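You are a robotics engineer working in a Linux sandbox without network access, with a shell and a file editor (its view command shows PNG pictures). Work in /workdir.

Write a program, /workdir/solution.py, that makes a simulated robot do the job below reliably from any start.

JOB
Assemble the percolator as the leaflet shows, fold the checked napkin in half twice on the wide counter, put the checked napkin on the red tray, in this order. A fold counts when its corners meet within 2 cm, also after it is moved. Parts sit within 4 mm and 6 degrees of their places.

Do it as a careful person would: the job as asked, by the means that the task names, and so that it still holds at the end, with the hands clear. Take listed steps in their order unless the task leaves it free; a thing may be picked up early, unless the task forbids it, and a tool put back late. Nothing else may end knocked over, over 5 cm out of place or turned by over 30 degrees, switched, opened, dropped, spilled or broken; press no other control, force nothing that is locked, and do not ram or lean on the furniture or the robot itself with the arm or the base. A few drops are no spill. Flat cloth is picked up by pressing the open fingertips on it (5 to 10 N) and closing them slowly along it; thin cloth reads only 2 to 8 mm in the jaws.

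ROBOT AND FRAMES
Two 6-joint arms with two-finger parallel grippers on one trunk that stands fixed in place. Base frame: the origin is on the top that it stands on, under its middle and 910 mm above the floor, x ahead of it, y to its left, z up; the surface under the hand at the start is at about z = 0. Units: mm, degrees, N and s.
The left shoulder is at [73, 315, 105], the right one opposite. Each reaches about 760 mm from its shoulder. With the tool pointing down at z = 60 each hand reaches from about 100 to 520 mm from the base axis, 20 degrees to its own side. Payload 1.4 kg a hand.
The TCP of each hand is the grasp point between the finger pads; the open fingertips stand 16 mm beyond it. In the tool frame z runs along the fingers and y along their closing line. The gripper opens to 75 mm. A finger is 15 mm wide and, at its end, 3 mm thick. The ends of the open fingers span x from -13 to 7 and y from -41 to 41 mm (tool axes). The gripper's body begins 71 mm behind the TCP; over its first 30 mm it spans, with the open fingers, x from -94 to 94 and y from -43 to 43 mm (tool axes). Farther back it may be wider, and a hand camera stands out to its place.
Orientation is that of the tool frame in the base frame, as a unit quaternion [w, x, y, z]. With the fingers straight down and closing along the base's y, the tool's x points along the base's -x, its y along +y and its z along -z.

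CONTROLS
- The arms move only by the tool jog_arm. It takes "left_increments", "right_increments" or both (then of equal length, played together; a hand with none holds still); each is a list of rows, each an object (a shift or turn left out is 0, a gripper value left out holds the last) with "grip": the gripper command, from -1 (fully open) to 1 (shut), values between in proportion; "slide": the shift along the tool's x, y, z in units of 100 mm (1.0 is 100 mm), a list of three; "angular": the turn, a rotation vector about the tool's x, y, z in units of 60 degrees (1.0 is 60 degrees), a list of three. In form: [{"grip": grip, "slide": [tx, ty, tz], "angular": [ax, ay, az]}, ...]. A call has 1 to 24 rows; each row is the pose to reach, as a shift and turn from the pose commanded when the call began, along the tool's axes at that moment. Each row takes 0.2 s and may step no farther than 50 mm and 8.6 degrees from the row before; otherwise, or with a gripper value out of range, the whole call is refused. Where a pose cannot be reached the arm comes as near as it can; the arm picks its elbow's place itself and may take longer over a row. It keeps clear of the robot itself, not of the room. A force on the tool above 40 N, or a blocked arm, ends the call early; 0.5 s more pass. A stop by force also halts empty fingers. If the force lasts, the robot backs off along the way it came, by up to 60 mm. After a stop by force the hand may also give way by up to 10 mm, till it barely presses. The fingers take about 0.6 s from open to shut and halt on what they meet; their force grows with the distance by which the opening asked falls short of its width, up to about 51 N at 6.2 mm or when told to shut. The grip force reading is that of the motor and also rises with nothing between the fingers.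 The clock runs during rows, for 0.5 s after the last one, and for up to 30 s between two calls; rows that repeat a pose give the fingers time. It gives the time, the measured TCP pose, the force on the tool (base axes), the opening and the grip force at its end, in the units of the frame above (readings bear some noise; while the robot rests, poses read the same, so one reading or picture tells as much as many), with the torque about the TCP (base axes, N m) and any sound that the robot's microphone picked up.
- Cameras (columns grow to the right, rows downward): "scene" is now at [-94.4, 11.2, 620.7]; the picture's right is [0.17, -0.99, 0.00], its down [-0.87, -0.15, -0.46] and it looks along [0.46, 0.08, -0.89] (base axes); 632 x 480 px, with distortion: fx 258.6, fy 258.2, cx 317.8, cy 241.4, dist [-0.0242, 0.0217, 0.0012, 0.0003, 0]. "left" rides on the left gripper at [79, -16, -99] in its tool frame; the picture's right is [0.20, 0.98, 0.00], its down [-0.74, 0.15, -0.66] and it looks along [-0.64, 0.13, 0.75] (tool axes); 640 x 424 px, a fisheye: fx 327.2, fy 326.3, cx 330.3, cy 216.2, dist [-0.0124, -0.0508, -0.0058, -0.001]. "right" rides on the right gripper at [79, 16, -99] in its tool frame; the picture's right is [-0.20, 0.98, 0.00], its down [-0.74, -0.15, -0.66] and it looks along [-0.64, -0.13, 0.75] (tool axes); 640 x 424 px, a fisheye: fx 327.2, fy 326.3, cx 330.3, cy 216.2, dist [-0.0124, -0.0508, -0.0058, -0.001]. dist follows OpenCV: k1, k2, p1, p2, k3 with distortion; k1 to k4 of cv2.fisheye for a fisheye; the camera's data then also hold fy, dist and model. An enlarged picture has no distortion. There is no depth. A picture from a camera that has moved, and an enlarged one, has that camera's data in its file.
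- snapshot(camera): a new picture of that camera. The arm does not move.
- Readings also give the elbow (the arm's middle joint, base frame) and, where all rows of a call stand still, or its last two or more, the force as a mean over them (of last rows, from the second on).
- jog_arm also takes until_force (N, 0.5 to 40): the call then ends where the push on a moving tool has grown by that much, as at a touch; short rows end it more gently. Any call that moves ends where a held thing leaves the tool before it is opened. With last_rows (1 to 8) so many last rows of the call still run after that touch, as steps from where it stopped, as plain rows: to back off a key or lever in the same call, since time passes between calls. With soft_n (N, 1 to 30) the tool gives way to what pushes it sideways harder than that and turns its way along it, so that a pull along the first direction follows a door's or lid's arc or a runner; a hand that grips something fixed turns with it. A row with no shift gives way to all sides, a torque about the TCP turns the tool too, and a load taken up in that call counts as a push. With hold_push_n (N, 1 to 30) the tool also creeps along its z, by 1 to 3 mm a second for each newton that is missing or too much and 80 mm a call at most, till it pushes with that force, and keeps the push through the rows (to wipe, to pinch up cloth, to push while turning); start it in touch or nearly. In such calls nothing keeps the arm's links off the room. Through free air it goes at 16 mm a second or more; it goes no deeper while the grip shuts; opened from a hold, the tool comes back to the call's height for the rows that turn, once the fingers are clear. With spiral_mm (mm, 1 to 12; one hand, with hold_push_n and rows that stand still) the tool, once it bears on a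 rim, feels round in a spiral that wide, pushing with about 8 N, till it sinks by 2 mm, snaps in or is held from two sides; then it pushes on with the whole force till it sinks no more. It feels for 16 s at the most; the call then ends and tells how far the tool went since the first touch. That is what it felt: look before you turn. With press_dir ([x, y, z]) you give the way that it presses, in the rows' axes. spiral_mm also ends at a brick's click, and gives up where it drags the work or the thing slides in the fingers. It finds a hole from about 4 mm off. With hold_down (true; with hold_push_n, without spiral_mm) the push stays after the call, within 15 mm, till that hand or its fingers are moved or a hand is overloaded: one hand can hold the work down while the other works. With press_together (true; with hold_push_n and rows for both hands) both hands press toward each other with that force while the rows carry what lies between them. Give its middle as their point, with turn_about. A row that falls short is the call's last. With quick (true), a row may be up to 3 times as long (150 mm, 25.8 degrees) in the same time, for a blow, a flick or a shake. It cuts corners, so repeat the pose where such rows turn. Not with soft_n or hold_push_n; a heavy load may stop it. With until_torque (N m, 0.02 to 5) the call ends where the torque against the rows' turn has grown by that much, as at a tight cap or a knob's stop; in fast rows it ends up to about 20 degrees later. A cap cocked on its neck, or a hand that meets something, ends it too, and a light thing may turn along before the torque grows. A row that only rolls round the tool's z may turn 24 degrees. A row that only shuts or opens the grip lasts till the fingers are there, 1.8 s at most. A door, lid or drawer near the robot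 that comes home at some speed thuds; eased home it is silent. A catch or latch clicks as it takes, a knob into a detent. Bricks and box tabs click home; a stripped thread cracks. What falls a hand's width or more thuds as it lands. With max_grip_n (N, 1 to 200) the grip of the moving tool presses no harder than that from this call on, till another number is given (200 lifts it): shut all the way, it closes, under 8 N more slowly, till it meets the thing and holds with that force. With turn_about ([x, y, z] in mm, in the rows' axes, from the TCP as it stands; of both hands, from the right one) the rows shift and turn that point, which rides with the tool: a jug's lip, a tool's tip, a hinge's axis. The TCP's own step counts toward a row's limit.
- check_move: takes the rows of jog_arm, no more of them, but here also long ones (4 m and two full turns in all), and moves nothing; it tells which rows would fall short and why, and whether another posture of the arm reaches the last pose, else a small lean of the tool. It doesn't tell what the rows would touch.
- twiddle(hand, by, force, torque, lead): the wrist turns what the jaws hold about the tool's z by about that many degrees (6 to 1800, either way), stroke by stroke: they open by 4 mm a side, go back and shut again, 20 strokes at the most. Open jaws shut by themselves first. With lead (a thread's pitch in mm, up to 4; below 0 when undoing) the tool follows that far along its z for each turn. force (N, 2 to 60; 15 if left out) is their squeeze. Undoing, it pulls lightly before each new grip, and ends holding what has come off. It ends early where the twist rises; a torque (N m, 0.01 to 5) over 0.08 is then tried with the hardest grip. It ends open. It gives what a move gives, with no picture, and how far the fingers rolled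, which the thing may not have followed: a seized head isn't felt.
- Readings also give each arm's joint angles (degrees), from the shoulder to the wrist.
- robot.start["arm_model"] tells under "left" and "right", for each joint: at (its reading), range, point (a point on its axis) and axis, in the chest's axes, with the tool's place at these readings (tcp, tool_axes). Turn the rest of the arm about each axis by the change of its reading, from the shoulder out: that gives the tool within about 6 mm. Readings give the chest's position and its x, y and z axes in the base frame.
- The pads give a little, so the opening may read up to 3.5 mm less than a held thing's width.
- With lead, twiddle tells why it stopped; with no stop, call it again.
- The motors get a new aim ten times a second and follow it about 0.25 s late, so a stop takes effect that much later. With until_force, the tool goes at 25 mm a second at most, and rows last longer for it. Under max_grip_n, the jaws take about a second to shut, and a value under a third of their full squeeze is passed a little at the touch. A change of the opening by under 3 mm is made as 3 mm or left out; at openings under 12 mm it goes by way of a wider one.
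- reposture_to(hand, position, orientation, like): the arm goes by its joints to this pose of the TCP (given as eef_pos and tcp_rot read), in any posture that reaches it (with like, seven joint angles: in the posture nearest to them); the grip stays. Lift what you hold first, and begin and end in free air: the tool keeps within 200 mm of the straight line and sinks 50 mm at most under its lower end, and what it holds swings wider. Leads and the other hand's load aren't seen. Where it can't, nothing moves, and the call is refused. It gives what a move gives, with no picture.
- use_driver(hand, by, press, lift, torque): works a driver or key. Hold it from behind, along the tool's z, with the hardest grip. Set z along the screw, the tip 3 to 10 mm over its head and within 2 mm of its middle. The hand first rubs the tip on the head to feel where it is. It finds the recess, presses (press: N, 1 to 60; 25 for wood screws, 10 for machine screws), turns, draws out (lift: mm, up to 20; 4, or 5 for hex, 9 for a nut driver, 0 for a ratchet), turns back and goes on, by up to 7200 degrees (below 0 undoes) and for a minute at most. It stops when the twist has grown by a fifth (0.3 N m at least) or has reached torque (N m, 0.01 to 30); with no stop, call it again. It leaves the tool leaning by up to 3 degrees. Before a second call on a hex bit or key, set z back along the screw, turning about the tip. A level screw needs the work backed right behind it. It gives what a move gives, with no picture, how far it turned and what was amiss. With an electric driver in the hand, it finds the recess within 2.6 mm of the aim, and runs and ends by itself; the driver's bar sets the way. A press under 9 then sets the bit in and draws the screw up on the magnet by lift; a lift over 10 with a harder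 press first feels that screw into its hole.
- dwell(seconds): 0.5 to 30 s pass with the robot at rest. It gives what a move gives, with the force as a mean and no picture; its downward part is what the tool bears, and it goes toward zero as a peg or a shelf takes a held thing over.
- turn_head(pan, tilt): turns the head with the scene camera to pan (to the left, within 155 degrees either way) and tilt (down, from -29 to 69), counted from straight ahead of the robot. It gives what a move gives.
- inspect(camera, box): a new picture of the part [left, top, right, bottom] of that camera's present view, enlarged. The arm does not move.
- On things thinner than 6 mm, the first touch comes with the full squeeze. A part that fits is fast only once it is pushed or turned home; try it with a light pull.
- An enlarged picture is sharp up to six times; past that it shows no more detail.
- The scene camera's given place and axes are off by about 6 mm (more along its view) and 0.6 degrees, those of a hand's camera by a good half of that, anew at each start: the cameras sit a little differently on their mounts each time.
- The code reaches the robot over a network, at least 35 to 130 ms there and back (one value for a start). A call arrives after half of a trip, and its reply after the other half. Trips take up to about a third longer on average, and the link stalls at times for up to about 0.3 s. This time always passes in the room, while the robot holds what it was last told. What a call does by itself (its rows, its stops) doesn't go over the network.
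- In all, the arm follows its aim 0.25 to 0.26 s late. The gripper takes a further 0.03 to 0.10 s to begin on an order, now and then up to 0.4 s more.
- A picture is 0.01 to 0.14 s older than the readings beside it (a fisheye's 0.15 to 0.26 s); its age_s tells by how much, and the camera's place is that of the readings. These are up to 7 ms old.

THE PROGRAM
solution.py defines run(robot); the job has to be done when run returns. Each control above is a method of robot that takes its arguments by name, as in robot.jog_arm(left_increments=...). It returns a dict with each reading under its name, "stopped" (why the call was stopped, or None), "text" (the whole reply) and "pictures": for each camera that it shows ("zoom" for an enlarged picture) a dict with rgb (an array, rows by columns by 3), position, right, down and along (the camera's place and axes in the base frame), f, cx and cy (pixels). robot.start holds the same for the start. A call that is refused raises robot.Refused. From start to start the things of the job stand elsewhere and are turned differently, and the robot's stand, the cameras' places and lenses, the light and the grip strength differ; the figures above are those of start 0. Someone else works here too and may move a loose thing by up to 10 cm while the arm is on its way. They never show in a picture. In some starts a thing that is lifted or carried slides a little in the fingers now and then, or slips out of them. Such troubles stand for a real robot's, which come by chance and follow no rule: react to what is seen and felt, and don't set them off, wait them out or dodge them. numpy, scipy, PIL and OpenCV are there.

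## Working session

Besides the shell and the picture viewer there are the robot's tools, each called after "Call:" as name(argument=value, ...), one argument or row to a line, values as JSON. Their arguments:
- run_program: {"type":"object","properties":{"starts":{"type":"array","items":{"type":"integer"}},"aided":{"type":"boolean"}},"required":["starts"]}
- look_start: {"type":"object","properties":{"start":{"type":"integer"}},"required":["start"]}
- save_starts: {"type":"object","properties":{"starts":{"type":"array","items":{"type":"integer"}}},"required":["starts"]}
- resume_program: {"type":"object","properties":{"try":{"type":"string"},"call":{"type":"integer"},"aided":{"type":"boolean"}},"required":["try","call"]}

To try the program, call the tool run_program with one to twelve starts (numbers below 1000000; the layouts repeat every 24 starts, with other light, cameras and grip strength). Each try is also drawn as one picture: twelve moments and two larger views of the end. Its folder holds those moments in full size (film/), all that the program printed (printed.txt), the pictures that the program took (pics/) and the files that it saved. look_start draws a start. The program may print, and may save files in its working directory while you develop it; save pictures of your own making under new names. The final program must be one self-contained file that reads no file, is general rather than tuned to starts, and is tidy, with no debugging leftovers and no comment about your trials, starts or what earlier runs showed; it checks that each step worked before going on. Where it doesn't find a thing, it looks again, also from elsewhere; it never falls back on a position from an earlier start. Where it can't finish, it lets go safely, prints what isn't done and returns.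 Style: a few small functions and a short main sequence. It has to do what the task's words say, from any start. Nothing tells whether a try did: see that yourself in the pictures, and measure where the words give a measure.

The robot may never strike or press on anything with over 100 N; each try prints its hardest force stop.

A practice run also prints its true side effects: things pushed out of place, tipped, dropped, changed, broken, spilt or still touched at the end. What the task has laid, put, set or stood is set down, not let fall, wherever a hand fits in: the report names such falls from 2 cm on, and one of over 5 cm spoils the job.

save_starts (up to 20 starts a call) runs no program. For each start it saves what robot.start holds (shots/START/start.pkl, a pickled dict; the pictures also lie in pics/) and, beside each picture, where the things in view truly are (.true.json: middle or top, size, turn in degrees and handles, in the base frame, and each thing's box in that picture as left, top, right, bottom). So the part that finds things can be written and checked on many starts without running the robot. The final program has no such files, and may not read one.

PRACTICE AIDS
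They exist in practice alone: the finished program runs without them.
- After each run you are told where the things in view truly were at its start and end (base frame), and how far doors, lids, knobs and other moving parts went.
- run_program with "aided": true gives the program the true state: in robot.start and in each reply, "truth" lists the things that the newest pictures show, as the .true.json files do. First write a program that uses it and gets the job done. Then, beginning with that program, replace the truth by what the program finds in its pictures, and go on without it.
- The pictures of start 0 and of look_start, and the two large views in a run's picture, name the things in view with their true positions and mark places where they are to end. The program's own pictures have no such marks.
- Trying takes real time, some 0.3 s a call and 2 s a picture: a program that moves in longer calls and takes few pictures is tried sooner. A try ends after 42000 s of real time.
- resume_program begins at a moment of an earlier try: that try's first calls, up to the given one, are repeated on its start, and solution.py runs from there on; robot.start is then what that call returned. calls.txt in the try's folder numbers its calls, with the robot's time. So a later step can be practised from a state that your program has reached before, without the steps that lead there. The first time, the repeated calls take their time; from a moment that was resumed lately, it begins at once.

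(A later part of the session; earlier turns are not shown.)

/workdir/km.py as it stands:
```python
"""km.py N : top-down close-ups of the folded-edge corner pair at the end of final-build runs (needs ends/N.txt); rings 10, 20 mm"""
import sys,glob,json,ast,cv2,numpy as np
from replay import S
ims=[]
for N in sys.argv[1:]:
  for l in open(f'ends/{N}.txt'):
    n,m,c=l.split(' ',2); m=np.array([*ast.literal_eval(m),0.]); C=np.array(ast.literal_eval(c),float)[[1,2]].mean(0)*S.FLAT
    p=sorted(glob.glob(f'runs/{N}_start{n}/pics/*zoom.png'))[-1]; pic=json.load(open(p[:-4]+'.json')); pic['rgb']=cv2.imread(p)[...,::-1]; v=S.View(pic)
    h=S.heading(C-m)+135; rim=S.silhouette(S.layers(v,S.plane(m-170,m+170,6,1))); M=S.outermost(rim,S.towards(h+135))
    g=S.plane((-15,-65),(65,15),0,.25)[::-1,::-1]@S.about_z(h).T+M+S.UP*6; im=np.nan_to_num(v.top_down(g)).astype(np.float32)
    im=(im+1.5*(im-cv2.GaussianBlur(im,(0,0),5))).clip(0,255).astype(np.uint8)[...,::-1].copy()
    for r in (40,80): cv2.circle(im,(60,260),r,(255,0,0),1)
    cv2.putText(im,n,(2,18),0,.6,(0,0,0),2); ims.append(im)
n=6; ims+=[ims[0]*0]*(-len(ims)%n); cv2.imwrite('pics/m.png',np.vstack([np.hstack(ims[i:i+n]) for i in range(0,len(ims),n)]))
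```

Call:
run_program(
  starts=[300,301,302,303,304,305,306,307,308,309,310,311],
)

```text
start 300: the program ran to its end; ended at 829 s after 660 calls; force stops 0; side effects: none; picture: runs/198_start300/film.png
truly, at the start (base frame, mm): percolator middle [433.0, 56.0, 58.0], turned -111.0 degrees; pump stem middle [369.0, 349.0, 56.0], turned -7.0 degrees; coil spring middle [298.0, 301.0, 12.0], turned -7.0 degrees; coffee strainer middle [244.0, 371.0, 22.0], turned -7.0 degrees; spreader disc middle [228.0, 240.0, 10.0], turned -7.0 degrees; percolator lid middle [352.0, 232.0, 24.0], turned -7.0 degrees; checked napkin middle [359.0, -247.0, 0.0], its own corners [[177.0, -76.0, 1.0], [191.0, -419.0, 1.0], [532.0, -411.0, 1.0], [518.0, -68.0, 1.0]], 100% lying open; wide counter top [400.0, -30.0, 0.0], turned -90.0 degrees; red tray top [302.0, 297.0, 4.0], turned -7.0 degrees; red tray middle [302.0, 297.0, 6.0], turned -7.0 degrees; microwave door middle [481.0, -593.0, 144.0], turned to 0.0 degrees (shut 0.0, open 100.0); microwave time dial middle [236.0, -568.0, 149.0], turned to 0.0 degrees (shut 0.0, open 330.0); microwave stop button middle [258.0, -577.0, 47.0], slid to -0.0 (shut 0.0, open 2.0); microwave start button middle [214.0, -577.0, 47.0], slid to -0.0 (shut 0.0, open 2.0); splint basket middle [630.0, 580.0, 43.0], turned -180.0 degrees; percolator leaflet middle [723.0, 89.0, 133.0], turned -81.0 degrees
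truly, at the end (base frame, mm): percolator middle [434.0, 56.0, 58.0], turned -111.0 degrees; percolator lid middle [430.0, 47.0, 129.0], turned -29.0 degrees; checked napkin middle [292.0, 286.0, 8.0], its own corners [[203.0, 229.0, 7.0], [218.0, 206.0, 5.0], [212.0, 209.0, 6.0], [195.0, 223.0, 5.0]], 26% lying open; wide counter top [400.0, -30.0, 0.0], turned -90.0 degrees; red tray top [302.0, 297.0, 4.0], turned -7.0 degrees; microwave time dial middle [236.0, -568.0, 149.0], turned to 0.0 degrees (shut 0.0, open 330.0); red tray middle [302.0, 297.0, 6.0], turned -7.0 degrees; microwave door middle [481.0, -593.0, 144.0], turned to 0.0 degrees (shut 0.0, open 100.0); microwave stop button middle [258.0, -577.0, 47.0], slid to -0.0 (shut 0.0, open 2.0); microwave start button middle [214.0, -577.0, 47.0], slid to -0.0 (shut 0.0, open 2.0)
truly, parts that move: microwave door turns from 0 (shut) to 100 (open) degrees: 0 at the start, 0 to 0 on the way, 0 at the end; microwave time dial turns from 0 (shut) to 330 (open) degrees: 0 at the start, 0 to 0 on the way, 0 at the end; microwave stop button slides from 0 (shut) to 2 (open) mm: -0 at the start, -0 to -0 on the way, -0 at the end; microwave start button slides from 0 (shut) to 2 (open) mm: -0 at the start, -0 to -0 on the way, -0 at the end; microwave turntable turns from 0 (shut) to 90 (open) degrees: 0 at the start, 0 to 0 on the way, 0 at the end; toaster cancel button slides from 0 (shut) to 2 (open) mm: -0 at the start, -0 to -0 on the way, -0 at the end; toaster browning dial turns from 0 (shut) to 250 (open) degrees: 100 at the start, 100 to 100 on the way, 100 at the end
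Trying again: the pump stem is not where it was seen
Trying again: the napkin is not where it was seen

start 301: the program ran to its end; ended at 641 s after 497 calls; force stops 0; side effects: none; picture: runs/198_start301/film.png
truly, at the start (base frame, mm): percolator middle [338.0, 90.0, 58.0], turned 171.0 degrees; pump stem middle [395.0, 305.0, 56.0], turned -78.0 degrees; coil spring middle [327.0, 356.0, 12.0], turned -78.0 degrees; coffee strainer middle [375.0, 429.0, 22.0], turned -78.0 degrees; spreader disc middle [245.0, 402.0, 10.0], turned -78.0 degrees; percolator lid middle [279.0, 283.0, 24.0], turned -78.0 degrees; checked napkin middle [426.0, -171.0, 0.0], its own corners [[266.0, 22.0, 1.0], [237.0, -320.0, 1.0], [577.0, -355.0, 1.0], [606.0, -14.0, 1.0]], 100% lying open; wide counter top [400.0, 70.0, 0.0], turned -90.0 degrees; red tray top [324.0, 351.0, 4.0], turned -78.0 degrees; microwave door middle [481.0, -493.0, 144.0], turned to 0.0 degrees (shut 0.0, open 100.0); red tray middle [324.0, 351.0, 6.0], turned -78.0 degrees; microwave stop button middle [258.0, -477.0, 47.0], slid to -0.0 (shut 0.0, open 2.0); microwave start button middle [214.0, -477.0, 47.0], slid to -0.0 (shut 0.0, open 2.0); orange t-shirt middle [195.0, 794.0, 2.0], its own corners (two of the hem, then the upper outer ends) [[362.0, 1025.0, 2.0], [29.0, 1025.0, 2.0], [-57.0, 679.0, 3.0], [447.0, 679.0, 3.0]], the middle of its top edge [195.0, 591.0, 2.0], 100% lying open; microwave turntable middle [472.0, -663.0, 49.0], turned to 0.0 degrees (shut 0.0, open 90.0)
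truly, at the end (base frame, mm): percolator middle [339.0, 90.0, 58.0], turned 171.0 degrees; percolator lid middle [329.0, 92.0, 129.0], turned -126.0 degrees; checked napkin middle [320.0, 366.0, 10.0], its own corners [[250.0, 289.0, 7.0], [265.0, 268.0, 5.0], [255.0, 273.0, 6.0], [259.0, 284.0, 16.0]], 25% lying open; red tray top [324.0, 351.0, 4.0], turned -78.0 degrees; microwave door middle [481.0, -493.0, 144.0], turned to 0.0 degrees (shut 0.0, open 100.0); red tray middle [324.0, 351.0, 6.0], turned -78.0 degrees; microwave stop button middle [258.0, -477.0, 47.0], slid to -0.0 (shut 0.0, open 2.0); microwave start button middle [214.0, -477.0, 47.0], slid to -0.0 (shut 0.0, open 2.0); glass dish middle [425.0, -678.0, 296.0], turned 180.0 degrees; percolator leaflet middle [655.0, 279.0, 133.0], turned -92.0 degrees
truly, parts that move: microwave door turns from 0 (shut) to 100 (open) degrees: 0 at the start, 0 to 0 on the way, 0 at the end; microwave stop button slides from 0 (shut) to 2 (open) mm: -0 at the start, -0 to -0 on the way, -0 at the end; microwave start button slides from 0 (shut) to 2 (open) mm: -0 at the start, -0 to -0 on the way, -0 at the end; microwave turntable turns from 0 (shut) to 90 (open) degrees: 0 at the start, 0 to 0 on the way, 0 at the end; microwave time dial turns from 0 (shut) to 330 (open) degrees: 0 at the start, 0 to 0 on the way, 0 at the end; toaster cancel button slides from 0 (shut) to 2 (open) mm: -0 at the start, -0 to -0 on the way, -0 at the end; toaster browning dial turns from 0 (shut) to 250 (open) degrees: 100 at the start, 100 to 100 on the way, 100 at the end
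Trying again: stopped in row 1 (left hand): the arm was blocked (arm near the robot's body); the commanded pose is now the measured one

start 302: the program ran to its end; ended at 723 s after 531 calls; force stops 0; side effects: none; picture: runs/198_start302/film.png
truly, at the start (base frame, mm): percolator middle [438.0, 12.0, 58.0], turned 94.0 degrees; pump stem middle [498.0, 330.0, 56.0], turned 14.0 degrees; coil spring middle [449.0, 260.0, 12.0], turned 14.0 degrees; coffee strainer middle [374.0, 305.0, 22.0], turned 14.0 degrees; spreader disc middle [406.0, 177.0, 10.0], turned 14.0 degrees; percolator lid middle [524.0, 215.0, 24.0], turned 14.0 degrees; checked napkin middle [421.0, -301.0, 0.0], its own corners [[258.0, -111.0, 1.0], [235.0, -453.0, 1.0], [575.0, -483.0, 1.0], [599.0, -141.0, 1.0]], 100% lying open; wide counter top [400.0, -30.0, 0.0], turned -90.0 degrees; red tray top [454.0, 257.0, 4.0], turned 14.0 degrees; red tray middle [454.0, 257.0, 6.0], turned 14.0 degrees; microwave door middle [481.0, -593.0, 144.0], turned to 0.0 degrees (shut 0.0, open 100.0); microwave time dial middle [236.0, -568.0, 149.0], turned to 0.0 degrees (shut 0.0, open 330.0); microwave stop button middle [258.0, -577.0, 47.0], slid to -0.0 (shut 0.0, open 2.0); microwave start button middle [214.0, -577.0, 47.0], slid to -0.0 (shut 0.0, open 2.0); splint basket middle [630.0, 580.0, 43.0], turned -180.0 degrees; percolator leaflet middle [737.0, -13.0, 133.0], turned -90.0 degrees
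truly, at the end (base frame, mm): percolator middle [444.0, 9.0, 58.0], turned 94.0 degrees; percolator lid middle [443.0, 18.0, 129.0], turned -13.0 degrees; checked napkin middle [447.0, 237.0, 8.0], its own corners [[388.0, 142.0, 10.0], [386.0, 143.0, 5.0], [382.0, 147.0, 5.0], [375.0, 144.0, 6.0]], 27% lying open; wide counter top [400.0, -30.0, 0.0], turned -90.0 degrees; red tray top [454.0, 257.0, 4.0], turned 14.0 degrees; microwave time dial middle [236.0, -568.0, 149.0], turned to 0.0 degrees (shut 0.0, open 330.0); red tray middle [454.0, 257.0, 6.0], turned 14.0 degrees; microwave door middle [481.0, -593.0, 144.0], turned to 0.0 degrees (shut 0.0, open 100.0); microwave stop button middle [258.0, -577.0, 47.0], slid to -0.0 (shut 0.0, open 2.0); microwave start button middle [214.0, -577.0, 47.0], slid to -0.0 (shut 0.0, open 2.0)
truly, parts that move: microwave door turns from 0 (shut) to 100 (open) degrees: 0 at the start, 0 to 0 on the way, 0 at the end; microwave time dial turns from 0 (shut) to 330 (open) degrees: 0 at the start, 0 to 0 on the way, 0 at the end; microwave stop button slides from 0 (shut) to 2 (open) mm: -0 at the start, -0 to -0 on the way, -0 at the end; microwave start button slides from 0 (shut) to 2 (open) mm: -0 at the start, -0 to -0 on the way, -0 at the end; toaster cancel button slides from 0 (shut) to 2 (open) mm: -0 at the start, -0 to -0 on the way, -0 at the end; microwave turntable turns from 0 (shut) to 90 (open) degrees: 0 at the start, 0 to 0 on the way, 0 at the end; toaster browning dial turns from 0 (shut) to 250 (open) degrees: 100 at the start, 100 to 100 on the way, 100 at the end; front bar stool seat turns from -90 (shut) to 90 (open) degrees: 0 at the start, 0 to 0 on the way, 0 at the end

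start 303: the program ran to its end; ended at 664 s after 527 calls; force stops 0; side effects: none; picture: runs/198_start303/film.png
truly, at the start (base frame, mm): percolator middle [431.0, 76.0, 58.0], turned 178.0 degrees; pump stem middle [247.0, 307.0, 56.0], turned -166.0 degrees; coil spring middle [296.0, 377.0, 12.0], turned -166.0 degrees; coffee strainer middle [371.0, 331.0, 22.0], turned -166.0 degrees; spreader disc middle [340.0, 459.0, 10.0], turned -166.0 degrees; percolator lid middle [222.0, 422.0, 24.0], turned -166.0 degrees; checked napkin middle [406.0, -187.0, 0.0], its own corners [[267.0, 22.0, 1.0], [203.0, -315.0, 1.0], [537.0, -386.0, 1.0], [602.0, -49.0, 1.0]], 100% lying open; wide counter top [400.0, 70.0, 0.0], turned -90.0 degrees; red tray top [292.0, 380.0, 4.0], turned -166.0 degrees; red tray middle [292.0, 380.0, 6.0], turned -166.0 degrees; microwave door middle [481.0, -493.0, 144.0], turned to 0.0 degrees (shut 0.0, open 100.0); microwave time dial middle [236.0, -468.0, 149.0], turned to 0.0 degrees (shut 0.0, open 330.0); microwave stop button middle [258.0, -477.0, 47.0], slid to -0.0 (shut 0.0, open 2.0); microwave start button middle [214.0, -477.0, 47.0], slid to -0.0 (shut 0.0, open 2.0); orange t-shirt middle [195.0, 794.0, 2.0], its own corners (two of the hem, then the upper outer ends) [[362.0, 1025.0, 2.0], [29.0, 1025.0, 2.0], [-57.0, 679.0, 3.0], [447.0, 679.0, 3.0]], the middle of its top edge [195.0, 591.0, 2.0], 100% lying open; microwave turntable middle [472.0, -663.0, 49.0], turned to 0.0 degrees (shut 0.0, open 90.0)
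truly, at the end (base frame, mm): percolator middle [430.0, 77.0, 58.0], turned 176.0 degrees; percolator lid middle [421.0, 78.0, 129.0], turned 95.0 degrees; checked napkin middle [289.0, 384.0, 9.0], its own corners [[261.0, 278.0, 8.0], [251.0, 278.0, 5.0], [247.0, 277.0, 6.0], [247.0, 277.0, 8.0]], 26% lying open; wide counter top [400.0, 70.0, 0.0], turned -90.0 degrees; red tray top [292.0, 380.0, 4.0], turned -166.0 degrees; microwave time dial middle [236.0, -468.0, 149.0], turned to 0.0 degrees (shut 0.0, open 330.0); microwave door middle [481.0, -493.0, 144.0], turned to 0.0 degrees (shut 0.0, open 100.0); microwave stop button middle [258.0, -477.0, 47.0], slid to -0.0 (shut 0.0, open 2.0); red tray middle [292.0, 380.0, 6.0], turned -166.0 degrees; microwave start button middle [214.0, -477.0, 47.0], slid to -0.0 (shut 0.0, open 2.0); glass dish middle [425.0, -678.0, 296.0], turned 180.0 degrees
truly, parts that move: microwave door turns from 0 (shut) to 100 (open) degrees: 0 at the start, 0 to 0 on the way, 0 at the end; microwave time dial turns from 0 (shut) to 330 (open) degrees: 0 at the start, 0 to 0 on the way, 0 at the end; microwave stop button slides from 0 (shut) to 2 (open) mm: -0 at the start, -0 to -0 on the way, -0 at the end; microwave start button slides from 0 (shut) to 2 (open) mm: -0 at the start, -0 to -0 on the way, -0 at the end; microwave turntable turns from 0 (shut) to 90 (open) degrees: 0 at the start, 0 to 0 on the way, 0 at the end; toaster cancel button slides from 0 (shut) to 2 (open) mm: -0 at the start, -0 to -0 on the way, -0 at the end; toaster lever slides from 0 (shut) to 76 (open) mm: -0 at the start, -0 to -0 on the way, -0 at the end; toaster browning dial turns from 0 (shut) to 250 (open) degrees: 100 at the start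, 100 to 100 on the way, 100 at the end
Trying again: the spring was not gripped

start 304: the program ran to its end; ended at 734 s after 566 calls; force stops 0; side effects: none; picture: runs/198_start304/film.png
truly, at the start (base frame, mm): percolator middle [419.0, 35.0, 58.0], turned -173.0 degrees; pump stem middle [414.0, 209.0, 56.0], turned -82.0 degrees; coil spring middle [350.0, 265.0, 12.0], turned -82.0 degrees; coffee strainer middle [403.0, 335.0, 22.0], turned -82.0 degrees; spreader disc middle [272.0, 317.0, 10.0], turned -82.0 degrees; percolator lid middle [296.0, 195.0, 24.0], turned -82.0 degrees; checked napkin middle [323.0, -234.0, 0.0], its own corners [[143.0, -59.0, 1.0], [152.0, -402.0, 1.0], [494.0, -401.0, 1.0], [485.0, -58.0, 1.0]], 100% lying open; wide counter top [350.0, -30.0, 0.0], turned -90.0 degrees; red tray top [346.0, 261.0, 4.0], turned -82.0 degrees; red tray middle [346.0, 261.0, 6.0], turned -82.0 degrees; microwave door middle [431.0, -593.0, 144.0], turned to 0.0 degrees (shut 0.0, open 100.0); percolator leaflet middle [646.0, 113.0, 133.0], turned -83.0 degrees; microwave time dial middle [186.0, -568.0, 149.0], turned to 0.0 degrees (shut 0.0, open 330.0); microwave stop button middle [208.0, -577.0, 47.0], slid to -0.0 (shut 0.0, open 2.0); splint basket middle [580.0, 580.0, 43.0], turned -180.0 degrees; microwave start button middle [164.0, -577.0, 47.0], slid to -0.0 (shut 0.0, open 2.0)
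truly, at the end (base frame, mm): percolator middle [418.0, 36.0, 58.0], turned -174.0 degrees; percolator lid middle [409.0, 35.0, 129.0], turned -98.0 degrees; checked napkin middle [349.0, 264.0, 8.0], its own corners [[277.0, 179.0, 8.0], [271.0, 180.0, 5.0], [268.0, 184.0, 5.0], [268.0, 185.0, 6.0]], 26% lying open; wide counter top [350.0, -30.0, 0.0], turned -90.0 degrees; red tray top [346.0, 257.0, 4.0], turned -83.0 degrees; microwave time dial middle [186.0, -568.0, 149.0], turned to 0.0 degrees (shut 0.0, open 330.0); red tray middle [346.0, 257.0, 6.0], turned -83.0 degrees; microwave door middle [431.0, -593.0, 144.0], turned to 0.0 degrees (shut 0.0, open 100.0); microwave stop button middle [208.0, -577.0, 47.0], slid to -0.0 (shut 0.0, open 2.0)
truly, parts that move: microwave door turns from 0 (shut) to 100 (open) degrees: 0 at the start, 0 to 0 on the way, 0 at the end; microwave time dial turns from 0 (shut) to 330 (open) degrees: 0 at the start, 0 to 0 on the way, 0 at the end; microwave stop button slides from 0 (shut) to 2 (open) mm: -0 at the start, -0 to -0 on the way, -0 at the end; microwave start button slides from 0 (shut) to 2 (open) mm: -0 at the start, -0 to -0 on the way, -0 at the end; microwave turntable turns from 0 (shut) to 90 (open) degrees: 0 at the start, 0 to 0 on the way, 0 at the end; back bar stool seat turns from -90 (shut) to 90 (open) degrees: 0 at the start, 0 to 0 on the way, 0 at the end

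start 305: the program ran to its end; ended at 661 s after 519 calls; force stops 0; side effects: none; picture: runs/198_start305/film.png
truly, at the start (base frame, mm): percolator middle [354.0, 130.0, 58.0], turned -171.0 degrees; pump stem middle [406.0, 272.0, 56.0], turned -91.0 degrees; coil spring middle [351.0, 337.0, 12.0], turned -91.0 degrees; coffee strainer middle [414.0, 398.0, 22.0], turned -91.0 degrees; spreader disc middle [282.0, 400.0, 10.0], turned -91.0 degrees; percolator lid middle [288.0, 276.0, 24.0], turned -91.0 degrees; checked napkin middle [415.0, -180.0, 0.0], its own corners [[209.0, -39.0, 1.0], [275.0, -375.0, 1.0], [612.0, -316.0, 1.0], [545.0, 21.0, 1.0]], 100% lying open; wide counter top [400.0, 70.0, 0.0], turned -90.0 degrees; red tray top [347.0, 333.0, 4.0], turned -91.0 degrees; red tray middle [347.0, 333.0, 6.0], turned -91.0 degrees; microwave door middle [481.0, -493.0, 144.0], turned to 0.0 degrees (shut 0.0, open 100.0); microwave time dial middle [236.0, -468.0, 149.0], turned to 0.0 degrees (shut 0.0, open 330.0); microwave stop button middle [258.0, -477.0, 47.0], slid to -0.0 (shut 0.0, open 2.0); microwave start button middle [214.0, -477.0, 47.0], slid to -0.0 (shut 0.0, open 2.0); percolator leaflet middle [708.0, 161.0, 133.0], turned -84.0 degrees; microwave turntable middle [472.0, -663.0, 49.0], turned to 0.0 degrees (shut 0.0, open 90.0)
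truly, at the end (base frame, mm): percolator middle [355.0, 130.0, 58.0], turned -171.0 degrees; percolator lid middle [346.0, 129.0, 129.0], turned -129.0 degrees; checked napkin middle [327.0, 336.0, 10.0], its own corners [[251.0, 257.0, 8.0], [258.0, 252.0, 5.0], [250.0, 259.0, 5.0], [249.0, 253.0, 17.0]], 25% lying open; wide counter top [400.0, 70.0, 0.0], turned -90.0 degrees; red tray top [347.0, 333.0, 4.0], turned -91.0 degrees; microwave time dial middle [236.0, -468.0, 149.0], turned to 0.0 degrees (shut 0.0, open 330.0); microwave door middle [481.0, -493.0, 144.0], turned to 0.0 degrees (shut 0.0, open 100.0); red tray middle [347.0, 333.0, 6.0], turned -91.0 degrees; microwave stop button middle [258.0, -477.0, 47.0], slid to -0.0 (shut 0.0, open 2.0); microwave start button middle [214.0, -477.0, 47.0], slid to -0.0 (shut 0.0, open 2.0); glass dish middle [425.0, -678.0, 296.0], turned 180.0 degrees
truly, parts that move: microwave door turns from 0 (shut) to 100 (open) degrees: 0 at the start, 0 to 0 on the way, 0 at the end; microwave time dial turns from 0 (shut) to 330 (open) degrees: 0 at the start, 0 to 0 on the way, 0 at the end; microwave stop button slides from 0 (shut) to 2 (open) mm: -0 at the start, -0 to -0 on the way, -0 at the end; microwave start button slides from 0 (shut) to 2 (open) mm: -0 at the start, -0 to -0 on the way, -0 at the end; microwave turntable turns from 0 (shut) to 90 (open) degrees: 0 at the start, 0 to 0 on the way, 0 at the end; toaster cancel button slides from 0 (shut) to 2 (open) mm: -0 at the start, -0 to -0 on the way, -0 at the end; toaster browning dial turns from 0 (shut) to 250 (open) degrees: 100 at the start, 100 to 100 on the way, 100 at the end

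start 306: the program ran to its end; ended at 589 s after 462 calls; force stops 0; side effects: none; picture: runs/198_start306/film.png
truly, at the start (base frame, mm): percolator middle [439.0, 66.0, 58.0], turned 9.0 degrees; pump stem middle [260.0, 223.0, 56.0], turned -161.0 degrees; coil spring middle [303.0, 296.0, 12.0], turned -161.0 degrees; coffee strainer middle [381.0, 257.0, 22.0], turned -161.0 degrees; spreader disc middle [339.0, 382.0, 10.0], turned -161.0 degrees; percolator lid middle [224.0, 335.0, 24.0], turned -161.0 degrees; checked napkin middle [376.0, -256.0, 0.0], its own corners [[175.0, -107.0, 1.0], [229.0, -446.0, 1.0], [568.0, -398.0, 1.0], [513.0, -60.0, 1.0]], 100% lying open; wide counter top [400.0, 20.0, 0.0], turned -90.0 degrees; red tray top [297.0, 299.0, 4.0], turned -161.0 degrees; red tray middle [297.0, 299.0, 6.0], turned -161.0 degrees; microwave door middle [481.0, -543.0, 144.0], turned to 0.0 degrees (shut 0.0, open 100.0); microwave time dial middle [236.0, -518.0, 149.0], turned to 0.0 degrees (shut 0.0, open 330.0); microwave stop button middle [258.0, -527.0, 47.0], slid to -0.0 (shut 0.0, open 2.0); percolator leaflet middle [680.0, 210.0, 133.0], turned -99.0 degrees; microwave start button middle [214.0, -527.0, 47.0], slid to -0.0 (shut 0.0, open 2.0); splint basket middle [630.0, 630.0, 43.0], turned -180.0 degrees
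truly, at the end (base frame, mm): percolator middle [438.0, 65.0, 58.0], turned 11.0 degrees; percolator lid middle [447.0, 67.0, 129.0], turned 107.0 degrees; checked napkin middle [295.0, 301.0, 10.0], its own corners [[287.0, 187.0, 8.0], [286.0, 193.0, 5.0], [275.0, 192.0, 5.0], [277.0, 187.0, 6.0]], 25% lying open; wide counter top [400.0, 20.0, 0.0], turned -90.0 degrees; red tray top [297.0, 299.0, 4.0], turned -161.0 degrees; microwave time dial middle [236.0, -518.0, 149.0], turned to 0.0 degrees (shut 0.0, open 330.0); microwave door middle [481.0, -543.0, 144.0], turned to 0.0 degrees (shut 0.0, open 100.0); red tray middle [297.0, 299.0, 6.0], turned -161.0 degrees; microwave stop button middle [258.0, -527.0, 47.0], slid to -0.0 (shut 0.0, open 2.0); microwave start button middle [214.0, -527.0, 47.0], slid to -0.0 (shut 0.0, open 2.0); glass dish middle [425.0, -728.0, 296.0], turned 180.0 degrees
truly, parts that move: microwave door turns from 0 (shut) to 100 (open) degrees: 0 at the start, 0 to 0 on the way, 0 at the end; microwave time dial turns from 0 (shut) to 330 (open) degrees: 0 at the start, 0 to 0 on the way, 0 at the end; microwave stop button slides from 0 (shut) to 2 (open) mm: -0 at the start, -0 to -0 on the way, -0 at the end; microwave start button slides from 0 (shut) to 2 (open) mm: -0 at the start, -0 to -0 on the way, -0 at the end; microwave turntable turns from 0 (shut) to 90 (open) degrees: 0 at the start, 0 to 0 on the way, 0 at the end; toaster cancel button slides from 0 (shut) to 2 (open) mm: -0 at the start, -0 to -0 on the way, -0 at the end; toaster browning dial turns from 0 (shut) to 250 (open) degrees: 100 at the start, 100 to 100 on the way, 100 at the end
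Trying again: stopped in row 5 (left hand): the held thing left the tool; the commanded pose is now the measured one

start 307: the program ran to its end; ended at 639 s after 484 calls; force stops 0; side effects: none; picture: runs/198_start307/film.png
truly, at the start (base frame, mm): percolator middle [388.0, 103.0, 58.0], turned 166.0 degrees; pump stem middle [425.0, 286.0, 56.0], turned -82.0 degrees; coil spring middle [360.0, 342.0, 12.0], turned -82.0 degrees; coffee strainer middle [413.0, 412.0, 22.0], turned -82.0 degrees; spreader disc middle [282.0, 393.0, 10.0], turned -82.0 degrees; percolator lid middle [308.0, 271.0, 24.0], turned -82.0 degrees; checked napkin middle [341.0, -131.0, 0.0], its own corners [[161.0, 43.0, 1.0], [171.0, -301.0, 1.0], [512.0, -297.0, 1.0], [503.0, 46.0, 1.0]], 100% lying open; wide counter top [400.0, 70.0, 0.0], turned -90.0 degrees; red tray top [357.0, 337.0, 4.0], turned -82.0 degrees; red tray middle [357.0, 337.0, 6.0], turned -82.0 degrees; microwave door middle [481.0, -493.0, 144.0], turned to 0.0 degrees (shut 0.0, open 100.0); microwave time dial middle [236.0, -468.0, 149.0], turned to 0.0 degrees (shut 0.0, open 330.0); microwave stop button middle [258.0, -477.0, 47.0], slid to -0.0 (shut 0.0, open 2.0); percolator leaflet middle [654.0, 266.0, 133.0], turned -99.0 degrees; microwave start button middle [214.0, -477.0, 47.0], slid to -0.0 (shut 0.0, open 2.0); microwave turntable middle [472.0, -663.0, 49.0], turned to 0.0 degrees (shut 0.0, open 90.0)
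truly, at the end (base frame, mm): percolator middle [386.0, 104.0, 58.0], turned 168.0 degrees; percolator lid middle [377.0, 106.0, 129.0], turned -107.0 degrees; checked napkin middle [362.0, 338.0, 9.0], its own corners [[289.0, 245.0, 5.0], [295.0, 258.0, 5.0], [288.0, 266.0, 5.0], [277.0, 264.0, 14.0]], 27% lying open; red tray top [357.0, 336.0, 4.0], turned -82.0 degrees; microwave time dial middle [236.0, -468.0, 149.0], turned to 0.0 degrees (shut 0.0, open 330.0); microwave door middle [481.0, -493.0, 144.0], turned to 0.0 degrees (shut 0.0, open 100.0); red tray middle [357.0, 336.0, 6.0], turned -82.0 degrees; microwave stop button middle [258.0, -477.0, 47.0], slid to -0.0 (shut 0.0, open 2.0); microwave start button middle [214.0, -477.0, 47.0], slid to -0.0 (shut 0.0, open 2.0); glass dish middle [425.0, -678.0, 296.0], turned 180.0 degrees; percolator leaflet middle [654.0, 266.0, 133.0], turned -99.0 degrees
truly, parts that move: microwave door turns from 0 (shut) to 100 (open) degrees: 0 at the start, 0 to 0 on the way, 0 at the end; microwave time dial turns from 0 (shut) to 330 (open) degrees: 0 at the start, 0 to 0 on the way, 0 at the end; microwave stop button slides from 0 (shut) to 2 (open) mm: -0 at the start, -0 to -0 on the way, -0 at the end; microwave start button slides from 0 (shut) to 2 (open) mm: -0 at the start, -0 to -0 on the way, -0 at the end; microwave turntable turns from 0 (shut) to 90 (open) degrees: 0 at the start, 0 to 0 on the way, 0 at the end; toaster cancel button slides from 0 (shut) to 2 (open) mm: -0 at the start, -0 to -0 on the way, -0 at the end; toaster browning dial turns from 0 (shut) to 250 (open) degrees: 100 at the start, 100 to 100 on the way, 100 at the end

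start 308: the program ran to its end; ended at 662 s after 510 calls; force stops 0; side effects: none; picture: runs/198_start308/film.png
truly, at the start (base frame, mm): percolator middle [371.0, 115.0, 58.0], turned -5.0 degrees; pump stem middle [443.0, 285.0, 56.0], turned -95.0 degrees; coil spring middle [392.0, 354.0, 12.0], turned -95.0 degrees; coffee strainer middle [459.0, 410.0, 22.0], turned -95.0 degrees; spreader disc middle [328.0, 421.0, 10.0], turned -95.0 degrees; percolator lid middle [325.0, 297.0, 24.0], turned -95.0 degrees; checked napkin middle [362.0, -205.0, 0.0], its own corners [[216.0, -2.0, 1.0], [164.0, -341.0, 1.0], [500.0, -399.0, 1.0], [553.0, -60.0, 1.0]], 100% lying open; wide counter top [400.0, 70.0, 0.0], turned -90.0 degrees; red tray top [388.0, 350.0, 4.0], turned -95.0 degrees; red tray middle [388.0, 350.0, 6.0], turned -95.0 degrees; microwave door middle [481.0, -493.0, 144.0], turned to 0.0 degrees (shut 0.0, open 100.0); microwave time dial middle [236.0, -468.0, 149.0], turned to 0.0 degrees (shut 0.0, open 330.0); microwave stop button middle [258.0, -477.0, 47.0], slid to -0.0 (shut 0.0, open 2.0); microwave start button middle [214.0, -477.0, 47.0], slid to -0.0 (shut 0.0, open 2.0); percolator leaflet middle [692.0, 249.0, 133.0], turned -83.0 degrees; microwave turntable middle [472.0, -663.0, 49.0], turned to 0.0 degrees (shut 0.0, open 90.0)
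truly, at the end (base frame, mm): percolator middle [371.0, 116.0, 58.0], turned -5.0 degrees; percolator lid middle [381.0, 115.0, 129.0], turned -124.0 degrees; checked napkin middle [383.0, 358.0, 8.0], its own corners [[294.0, 286.0, 11.0], [294.0, 291.0, 5.0], [290.0, 297.0, 6.0], [296.0, 300.0, 15.0]], 26% lying open; wide counter top [400.0, 70.0, 0.0], turned -90.0 degrees; red tray top [390.0, 344.0, 4.0], turned -95.0 degrees; microwave time dial middle [236.0, -468.0, 149.0], turned to 0.0 degrees (shut 0.0, open 330.0); microwave door middle [481.0, -493.0, 144.0], turned to 0.0 degrees (shut 0.0, open 100.0); microwave stop button middle [258.0, -477.0, 47.0], slid to -0.0 (shut 0.0, open 2.0); microwave start button middle [214.0, -477.0, 47.0], slid to -0.0 (shut 0.0, open 2.0); red tray middle [390.0, 344.0, 6.0], turned -95.0 degrees; glass dish middle [425.0, -678.0, 296.0], turned 180.0 degrees
truly, parts that move: microwave door turns from 0 (shut) to 100 (open) degrees: 0 at the start, 0 to 0 on the way, 0 at the end; microwave time dial turns from 0 (shut) to 330 (open) degrees: 0 at the start, 0 to 0 on the way, 0 at the end; microwave stop button slides from 0 (shut) to 2 (open) mm: -0 at the start, -0 to -0 on the way, -0 at the end; microwave start button slides from 0 (shut) to 2 (open) mm: -0 at the start, -0 to -0 on the way, -0 at the end; microwave turntable turns from 0 (shut) to 90 (open) degrees: 0 at the start, 0 to 0 on the way, 0 at the end; toaster cancel button slides from 0 (shut) to 2 (open) mm: -0 at the start, -0 to -0 on the way, -0 at the end; toaster browning dial turns from 0 (shut) to 250 (open) degrees: 100 at the start, 100 to 100 on the way, 100 at the end

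start 309: the program ran to its end; ended at 743 s after 597 calls; force stops 1, the hardest at 40 N; side effects: none; picture: runs/198_start309/film.png
truly, at the start (base frame, mm): percolator middle [325.0, 61.0, 58.0], turned -16.0 degrees; pump stem middle [387.0, 220.0, 56.0], turned -103.0 degrees; coil spring middle [347.0, 295.0, 12.0], turned -103.0 degrees; coffee strainer middle [421.0, 341.0, 22.0], turned -103.0 degrees; spreader disc middle [293.0, 371.0, 10.0], turned -103.0 degrees; percolator lid middle [273.0, 248.0, 24.0], turned -103.0 degrees; checked napkin middle [341.0, -267.0, 0.0], its own corners [[171.0, -83.0, 1.0], [161.0, -426.0, 1.0], [502.0, -443.0, 1.0], [512.0, -100.0, 1.0]], 100% lying open; wide counter top [400.0, -30.0, 0.0], turned -90.0 degrees; red tray top [342.0, 292.0, 4.0], turned -103.0 degrees; red tray middle [342.0, 292.0, 6.0], turned -103.0 degrees; microwave door middle [481.0, -593.0, 144.0], turned to 0.0 degrees (shut 0.0, open 100.0); microwave time dial middle [236.0, -568.0, 149.0], turned to 0.0 degrees (shut 0.0, open 330.0); microwave stop button middle [258.0, -577.0, 47.0], slid to -0.0 (shut 0.0, open 2.0); microwave start button middle [214.0, -577.0, 47.0], slid to -0.0 (shut 0.0, open 2.0); percolator leaflet middle [683.0, 84.0, 133.0], turned -89.0 degrees; splint basket middle [630.0, 580.0, 43.0], turned -180.0 degrees
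truly, at the end (base frame, mm): percolator middle [326.0, 60.0, 58.0], turned -16.0 degrees; percolator lid middle [335.0, 58.0, 129.0], turned -146.0 degrees; checked napkin middle [330.0, 280.0, 7.0], its own corners [[238.0, 214.0, 7.0], [234.0, 220.0, 5.0], [234.0, 222.0, 6.0], [232.0, 220.0, 6.0]], 27% lying open; wide counter top [400.0, -30.0, 0.0], turned -90.0 degrees; red tray top [342.0, 292.0, 4.0], turned -103.0 degrees; microwave time dial middle [236.0, -568.0, 149.0], turned to 0.0 degrees (shut 0.0, open 330.0); red tray middle [342.0, 292.0, 6.0], turned -103.0 degrees; microwave door middle [481.0, -593.0, 144.0], turned to 0.0 degrees (shut 0.0, open 100.0); microwave stop button middle [258.0, -577.0, 47.0], slid to -0.0 (shut 0.0, open 2.0); microwave start button middle [214.0, -577.0, 47.0], slid to -0.0 (shut 0.0, open 2.0)
truly, parts that move: microwave door turns from 0 (shut) to 100 (open) degrees: 0 at the start, 0 to 0 on the way, 0 at the end; microwave time dial turns from 0 (shut) to 330 (open) degrees: 0 at the start, 0 to 0 on the way, 0 at the end; microwave stop button slides from 0 (shut) to 2 (open) mm: -0 at the start, -0 to -0 on the way, -0 at the end; microwave start button slides from 0 (shut) to 2 (open) mm: -0 at the start, -0 to -0 on the way, -0 at the end; toaster cancel button slides from 0 (shut) to 2 (open) mm: -0 at the start, -0 to -0 on the way, -0 at the end; toaster browning dial turns from 0 (shut) to 250 (open) degrees: 100 at the start, 100 to 100 on the way, 100 at the end; toaster lever slides from 0 (shut) to 76 (open) mm: -0 at the start, -0 to -0 on the way, -0 at the end; microwave turntable turns from 0 (shut) to 90 (open) degrees: 0 at the start, 0 to 0 on the way, 0 at the end
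Trying again: the spreader disc is not where it was seen
Trying again: stopped in row 1 (left hand): the force on the tool passed its limit at 40 N (the readings are from after the stop); the commanded pose is now the measured one

start 310: the program ran to its end; ended at 635 s after 502 calls; force stops 0; side effects: none; picture: runs/198_start310/film.png
truly, at the start (base frame, mm): percolator middle [402.0, 104.0, 58.0], turned -158.0 degrees; pump stem middle [337.0, 450.0, 56.0], turned 35.0 degrees; coil spring middle [316.0, 368.0, 12.0], turned 35.0 degrees; coffee strainer middle [230.0, 383.0, 22.0], turned 35.0 degrees; spreader disc middle [305.0, 275.0, 10.0], turned 35.0 degrees; percolator lid middle [403.0, 352.0, 24.0], turned 35.0 degrees; checked napkin middle [356.0, -162.0, 0.0], its own corners [[171.0, 7.0, 1.0], [190.0, -336.0, 1.0], [531.0, -324.0, 1.0], [513.0, 19.0, 1.0]], 100% lying open; wide counter top [400.0, 70.0, 0.0], turned -90.0 degrees; red tray top [322.0, 367.0, 4.0], turned 35.0 degrees; microwave door middle [481.0, -493.0, 144.0], turned to 0.0 degrees (shut 0.0, open 100.0); red tray middle [322.0, 367.0, 6.0], turned 35.0 degrees; microwave time dial middle [236.0, -468.0, 149.0], turned to 0.0 degrees (shut 0.0, open 330.0); microwave stop button middle [258.0, -477.0, 47.0], slid to -0.0 (shut 0.0, open 2.0); microwave start button middle [214.0, -477.0, 47.0], slid to -0.0 (shut 0.0, open 2.0); orange t-shirt middle [195.0, 794.0, 2.0], its own corners (two of the hem, then the upper outer ends) [[362.0, 1025.0, 2.0], [29.0, 1025.0, 2.0], [-57.0, 679.0, 3.0], [447.0, 679.0, 3.0]], the middle of its top edge [195.0, 591.0, 2.0], 100% lying open; microwave turntable middle [472.0, -663.0, 49.0], turned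 to 0.0 degrees (shut 0.0, open 90.0)
truly, at the end (base frame, mm): percolator middle [405.0, 104.0, 58.0], turned -160.0 degrees; percolator lid middle [396.0, 100.0, 129.0], turned -4.0 degrees; checked napkin middle [315.0, 366.0, 9.0], its own corners [[274.0, 266.0, 6.0], [259.0, 269.0, 5.0], [252.0, 273.0, 5.0], [267.0, 267.0, 14.0]], 27% lying open; wide counter top [400.0, 70.0, 0.0], turned -90.0 degrees; red tray top [322.0, 367.0, 4.0], turned 35.0 degrees; microwave time dial middle [236.0, -468.0, 149.0], turned to 0.0 degrees (shut 0.0, open 330.0); microwave door middle [481.0, -493.0, 144.0], turned to 0.0 degrees (shut 0.0, open 100.0); red tray middle [322.0, 367.0, 6.0], turned 35.0 degrees; microwave stop button middle [258.0, -477.0, 47.0], slid to -0.0 (shut 0.0, open 2.0); microwave start button middle [214.0, -477.0, 47.0], slid to -0.0 (shut 0.0, open 2.0); glass dish middle [425.0, -678.0, 296.0], turned 180.0 degrees
truly, parts that move: microwave door turns from 0 (shut) to 100 (open) degrees: 0 at the start, 0 to 0 on the way, 0 at the end; microwave time dial turns from 0 (shut) to 330 (open) degrees: 0 at the start, 0 to 0 on the way, 0 at the end; microwave stop button slides from 0 (shut) to 2 (open) mm: -0 at the start, -0 to -0 on the way, -0 at the end; microwave start button slides from 0 (shut) to 2 (open) mm: -0 at the start, -0 to -0 on the way, -0 at the end; microwave turntable turns from 0 (shut) to 90 (open) degrees: 0 at the start, 0 to 0 on the way, 0 at the end; toaster cancel button slides from 0 (shut) to 2 (open) mm: -0 at the start, -0 to -0 on the way, -0 at the end; toaster browning dial turns from 0 (shut) to 250 (open) degrees: 100 at the start, 100 to 100 on the way, 100 at the end

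start 311: the program ran to its end; ended at 741 s after 586 calls; force stops 0; side effects: none; picture: runs/198_start311/film.png
truly, at the start (base frame, mm): percolator middle [350.0, 80.0, 58.0], turned 179.0 degrees; pump stem middle [251.0, 299.0, 56.0], turned 170.0 degrees; coil spring middle [323.0, 344.0, 12.0], turned 170.0 degrees; coffee strainer middle [374.0, 272.0, 22.0], turned 170.0 degrees; spreader disc middle [396.0, 403.0, 10.0], turned 170.0 degrees; percolator lid middle [272.0, 415.0, 24.0], turned 170.0 degrees; checked napkin middle [400.0, -146.0, 0.0], its own corners [[220.0, 28.0, 1.0], [229.0, -316.0, 1.0], [571.0, -312.0, 1.0], [562.0, 31.0, 1.0]], 100% lying open; wide counter top [400.0, 70.0, 0.0], turned -90.0 degrees; red tray top [320.0, 348.0, 4.0], turned 170.0 degrees; red tray middle [320.0, 348.0, 6.0], turned 170.0 degrees; microwave door middle [481.0, -493.0, 144.0], turned to 0.0 degrees (shut 0.0, open 100.0); microwave time dial middle [236.0, -468.0, 149.0], turned to 0.0 degrees (shut 0.0, open 330.0); microwave stop button middle [258.0, -477.0, 47.0], slid to -0.0 (shut 0.0, open 2.0); microwave start button middle [214.0, -477.0, 47.0], slid to -0.0 (shut 0.0, open 2.0); percolator leaflet middle [717.0, 97.0, 133.0], turned -101.0 degrees; microwave turntable middle [472.0, -663.0, 49.0], turned to 0.0 degrees (shut 0.0, open 90.0)
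truly, at the end (base frame, mm): percolator middle [346.0, 82.0, 58.0], turned 179.0 degrees; percolator lid middle [336.0, 82.0, 129.0], turned 96.0 degrees; checked napkin middle [311.0, 334.0, 8.0], its own corners [[228.0, 263.0, 7.0], [221.0, 270.0, 5.0], [215.0, 276.0, 5.0], [217.0, 272.0, 8.0]], 27% lying open; wide counter top [400.0, 70.0, 0.0], turned -90.0 degrees; red tray top [322.0, 345.0, 4.0], turned 170.0 degrees; microwave time dial middle [236.0, -468.0, 149.0], turned to 0.0 degrees (shut 0.0, open 330.0); microwave door middle [481.0, -493.0, 144.0], turned to 0.0 degrees (shut 0.0, open 100.0); microwave stop button middle [258.0, -477.0, 47.0], slid to -0.0 (shut 0.0, open 2.0); red tray middle [322.0, 345.0, 6.0], turned 170.0 degrees; microwave start button middle [214.0, -477.0, 47.0], slid to -0.0 (shut 0.0, open 2.0); glass dish middle [425.0, -678.0, 296.0], turned 180.0 degrees
truly, parts that move: microwave door turns from 0 (shut) to 100 (open) degrees: 0 at the start, 0 to 0 on the way, 0 at the end; microwave time dial turns from 0 (shut) to 330 (open) degrees: 0 at the start, 0 to 0 on the way, 0 at the end; microwave stop button slides from 0 (shut) to 2 (open) mm: -0 at the start, -0 to -0 on the way, -0 at the end; microwave start button slides from 0 (shut) to 2 (open) mm: -0 at the start, -0 to -0 on the way, -0 at the end; microwave turntable turns from 0 (shut) to 90 (open) degrees: 0 at the start, 0 to 0 on the way, 0 at the end; toaster cancel button slides from 0 (shut) to 2 (open) mm: -0 at the start, -0 to -0 on the way, -0 at the end; toaster lever slides from 0 (shut) to 76 (open) mm: -0 at the start, -0 to -0 on the way, -0 at the end; toaster browning dial turns from 0 (shut) to 250 (open) degrees: 100 at the start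, 100 to 100 on the way, 100 at the end
Trying again: stopped in row 8 (left hand): the held thing left the tool; the commanded pose is now the measured one
Trying again: stopped in row 8 (left hand): the held thing left the tool; the commanded pose is now the measured one
```

```bash
cd /workdir && ls ends | tail -3 && cat > ends/198.txt <<'E'
300 292,286 [[203.0, 229.0, 7.0], [218.0, 206.0, 5.0], [212.0, 209.0, 6.0], [195.0, 223.0, 5.0]]
301 320,366 [[250.0, 289.0, 7.0], [265.0, 268.0, 5.0], [255.0, 273.0, 6.0], [259.0, 284.0, 16.0]]
302 447,237 [[388.0, 142.0, 10.0], [386.0, 143.0, 5.0], [382.0, 147.0, 5.0], [375.0, 144.0, 6.0]]
303 289,384 [[261.0, 278.0, 8.0], [251.0, 278.0, 5.0], [247.0, 277.0, 6.0], [247.0, 277.0, 8.0]]
304 349,264 [[277.0, 179.0, 8.0], [271.0, 180.0, 5.0], [268.0, 184.0, 5.0], [268.0, 185.0, 6.0]]
305 327,336 [[251.0, 257.0, 8.0], [258.0, 252.0, 5.0], [250.0, 259.0, 5.0], [249.0, 253.0, 17.0]]
306 295,301 [[287.0, 187.0, 8.0], [286.0, 193.0, 5.0], [275.0, 192.0, 5.0], [277.0, 187.0, 6.0]]
307 362,338 [[289.0, 245.0, 5.0], [295.0, 258.0, 5.0], [288.0, 266.0, 5.0], [277.0, 264.0, 14.0]]
308 383,358 [[294.0, 286.0, 11.0], [294.0, 291.0, 5.0], [290.0, 297.0, 6.0], [296.0, 300.0, 15.0]]
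309 330,280 [[238.0, 214.0, 7.0], [234.0, 220.0, 5.0], [234.0, 222.0, 6.0], [232.0, 220.0, 6.0]]
310 315,366 [[274.0, 266.0, 6.0], [259.0, 269.0, 5.0], [252.0, 273.0, 5.0], [267.0, 267.0, 14.0]]
311 311,334 [[228.0, 263.0, 7.0], [221.0, 270.0, 5.0], [215.0, 276.0, 5.0], [217.0, 272.0, 8.0]]
E
ls gaps.py km.py fin.py dev/gaps.py dev/km.py dev/fin.py 2>/dev/null; cat dev/gaps.py 2>/dev/null || cat gaps.py
```

```text
186.txt
fin.py
gaps.py
km.py
import sys,re,ast,numpy as np
for l in sys.stdin:
    l=l.strip()
    if not l: continue
    n,m,c=l.split(' ',2); m=np.array(ast.literal_eval(m),float); C=np.array(ast.literal_eval(c),float); D=np.linalg.norm(C[:,None]-C,axis=-1); D2=np.linalg.norm((C[:,None]-C)[...,:2],axis=-1)
    N=C[[1,2]].mean(0); d=complex(*(N[:2]-m)); d/=abs(d); h=d*np.exp(-1j*np.pi/4)
    f=lambda p:(lambda z:f'({z.real:.0f},{-z.imag:.0f},{p[2]-5:.0f})')(complex(*(p-N)[:2])/h)
    print(n,'3D %.1f 2D %.1f'%(D.max(),D2.max()),'D0',f(C[0]),'D3',f(C[3]),'N1',f(C[1]))
```

```bash
cd /workdir && python3 gaps.py < ends/198.txt; python3 km.py 198; cat km.py; cat fin.py
```

```text
300 3D 28.6 2D 28.6 D0 (12,22,2) D3 (20,16,0) N1 (-3,-2,0)
301 3D 25.9 2D 25.8 D0 (6,20,2) D3 (-2,13,11) N1 (-4,-4,0)
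302 3D 13.7 2D 13.2 D0 (-3,-4,5) D3 (9,1,1) N1 (-2,-2,0)
303 3D 14.2 2D 14.0 D0 (-11,-5,3) D3 (2,0,3) N1 (-2,-0,0)
304 3D 11.0 2D 10.8 D0 (-7,-3,3) D3 (1,3,1) N1 (-1,-2,0)
305 3D 15.0 2D 10.6 D0 (3,2,3) D3 (5,-2,12) N1 (-4,-4,0)
306 3D 13.3 2D 13.0 D0 (-2,-8,3) D3 (6,-2,1) N1 (-5,-3,0)
307 3D 24.2 2D 22.5 D0 (3,-17,0) D3 (14,3,9) N1 (-3,-4,0)
308 3D 14.7 2D 14.1 D0 (-3,-8,6) D3 (-3,7,10) N1 (-2,-3,0)
309 3D 9.0 2D 8.9 D0 (-6,-6,2) D3 (2,-1,1) N1 (-0,-1,0)
310 3D 23.1 2D 23.1 D0 (-17,-9,1) D3 (-10,-6,9) N1 (-3,-3,0)
311 3D 18.5 2D 18.4 D0 (-12,-8,2) D3 (1,-1,3) N1 (-4,-2,0)
"""km.py N : top-down close-ups of the folded-edge corner pair at the end of final-build runs (needs ends/N.txt); rings 10, 20 mm"""
import sys,glob,json,ast,cv2,numpy as np
from replay import S
ims=[]
for N in sys.argv[1:]:
  for l in open(f'ends/{N}.txt'):
    n,m,c=l.split(' ',2); m=np.array([*ast.literal_eval(m),0.]); C=np.array(ast.literal_eval(c),float)[[1,2]].mean(0)*S.FLAT
    p=sorted(glob.glob(f'runs/{N}_start{n}/pics/*zoom.png'))[-1]; pic=json.load(open(p[:-4]+'.json')); pic['rgb']=cv2.imread(p)[...,::-1]; v=S.View(pic)
    h=S.heading(C-m)+135; rim=S.silhouette(S.layers(v,S.plane(m-170,m+170,6,1))); M=S.outermost(rim,S.towards(h+135))
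    g=S.plane((-15,-65),(65,15),0,.25)[::-1,::-1]@S.about_z(h).T+M+S.UP*6; im=np.nan_to_num(v.top_down(g)).astype(np.float32)
    im=(im+1.5*(im-cv2.GaussianBlur(im,(0,0),5))).clip(0,255).astype(np.uint8)[...,::-1].copy()
    for r in (40,80): cv2.circle(im,(60,260),r,(255,0,0),1)
    cv2.putText(im,n,(2,18),0,.6,(0,0,0),2); ims.append(im)
n=6; ims+=[ims[0]*0]*(-len(ims)%n); cv2.imwrite('pics/m.png',np.vstack([np.hstack(ims[i:i+n]) for i in range(0,len(ims),n)]))
import sys,glob,cv2,numpy as np,os,re
# fin.py "cols" size dirs : pictures of a final-build run. cols: F(before fold 2) D(corner before) H(held right) K(held left) T(top) U(turn) W(first laid) X(laid) Z(after fold) Y(end) 1..9 (after n-th move)
def g(im): return (255*(im/max(np.percentile(im,99),1)).clip(0,1)**.75).astype(np.uint8)
def crop(im):
    f=im.astype(float); m=((f[...,2]>f[...,1]*.9)&(f[...,2]<f[...,1]*1.45)&(f[...,0]<f[...,1]*.75)&(f[...,1]>60)).astype(np.uint8)
    m=cv2.morphologyEx(cv2.morphologyEx(m,cv2.MORPH_OPEN,np.ones((3,3))),cv2.MORPH_CLOSE,np.ones((25,25)))
    n,lab,st,c=cv2.connectedComponentsWithStats(m); h,w=m.shape
    if n<2: return im
    k=1+np.argmax(st[1:,4]/(1+(np.hypot(*(c[1:]-[w/2,h/2]).T)/150)**2)); x,y,a,b=st[k,:4]; r=max(a,b)*.62
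    M=np.float32([[1,0,r-x-a/2],[0,1,r*12/13-y-b/2]])
    return cv2.warpAffine(im,M,(int(2*r),int(2*r*12/13)))
cols=sys.argv[1]; S=int(sys.argv[2]); rows=[]
for d in sys.argv[3:]:
    fs=sorted(glob.glob(d+'/pics/*.png')); s=''.join(os.path.basename(f).split('_')[1][0] for f in fs)
    m=list(re.finditer(r'z(r{4,})(l{4,})(z{10,})',s))
    if not m: print(d,s[-50:]); continue
    m=m[-1]; e=m.end()-1; ix={'F':m.start(),'D':m.start(1)+2,'H':m.end(1)-1,'K':m.end(2)-1,'T':m.end(2),'U':e-8,'W':m.end(2)+2,'X':e-7,'Z':e-2,'Y':len(fs)-1}
    for i,k in enumerate([k for k in range(e+1,len(s)) if s[k]=='z']): ix[str(i+1)]=k
    ims=[]
    for c in cols:
        if c not in ix: ims.append(np.zeros((S*12//13,S,3),np.uint8)); continue
        im=cv2.imread(fs[ix[c]]); h,w=im.shape[:2]
        im={'D':lambda:im[150:390,200:460],'H':lambda:im[140:380,190:450],'K':lambda:im[140:380,210:470]}.get(c,lambda:im[h//8:h-h//8,w//6:w-w//6] if c in 'TUWX' else crop(im))()
        ims.append(cv2.resize(g(im),(S,S*12//13),interpolation=cv2.INTER_AREA))
    r=np.hstack(ims); cv2.putText(r,f'{d[14:]} r{len(m[1])-3} l{len(m[2])-3} z{len(m[3])-10}',(2,14),0,.5,(0,255,255),2); rows.append(r)
n=max(1,1950//rows[0].shape[1]); rows+=[rows[0]*0]*(-len(rows)%n)
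cv2.imwrite('pics/m.png',np.vstack([np.hstack(rows[i:i+n]) for i in range(0,len(rows),n)]))
```

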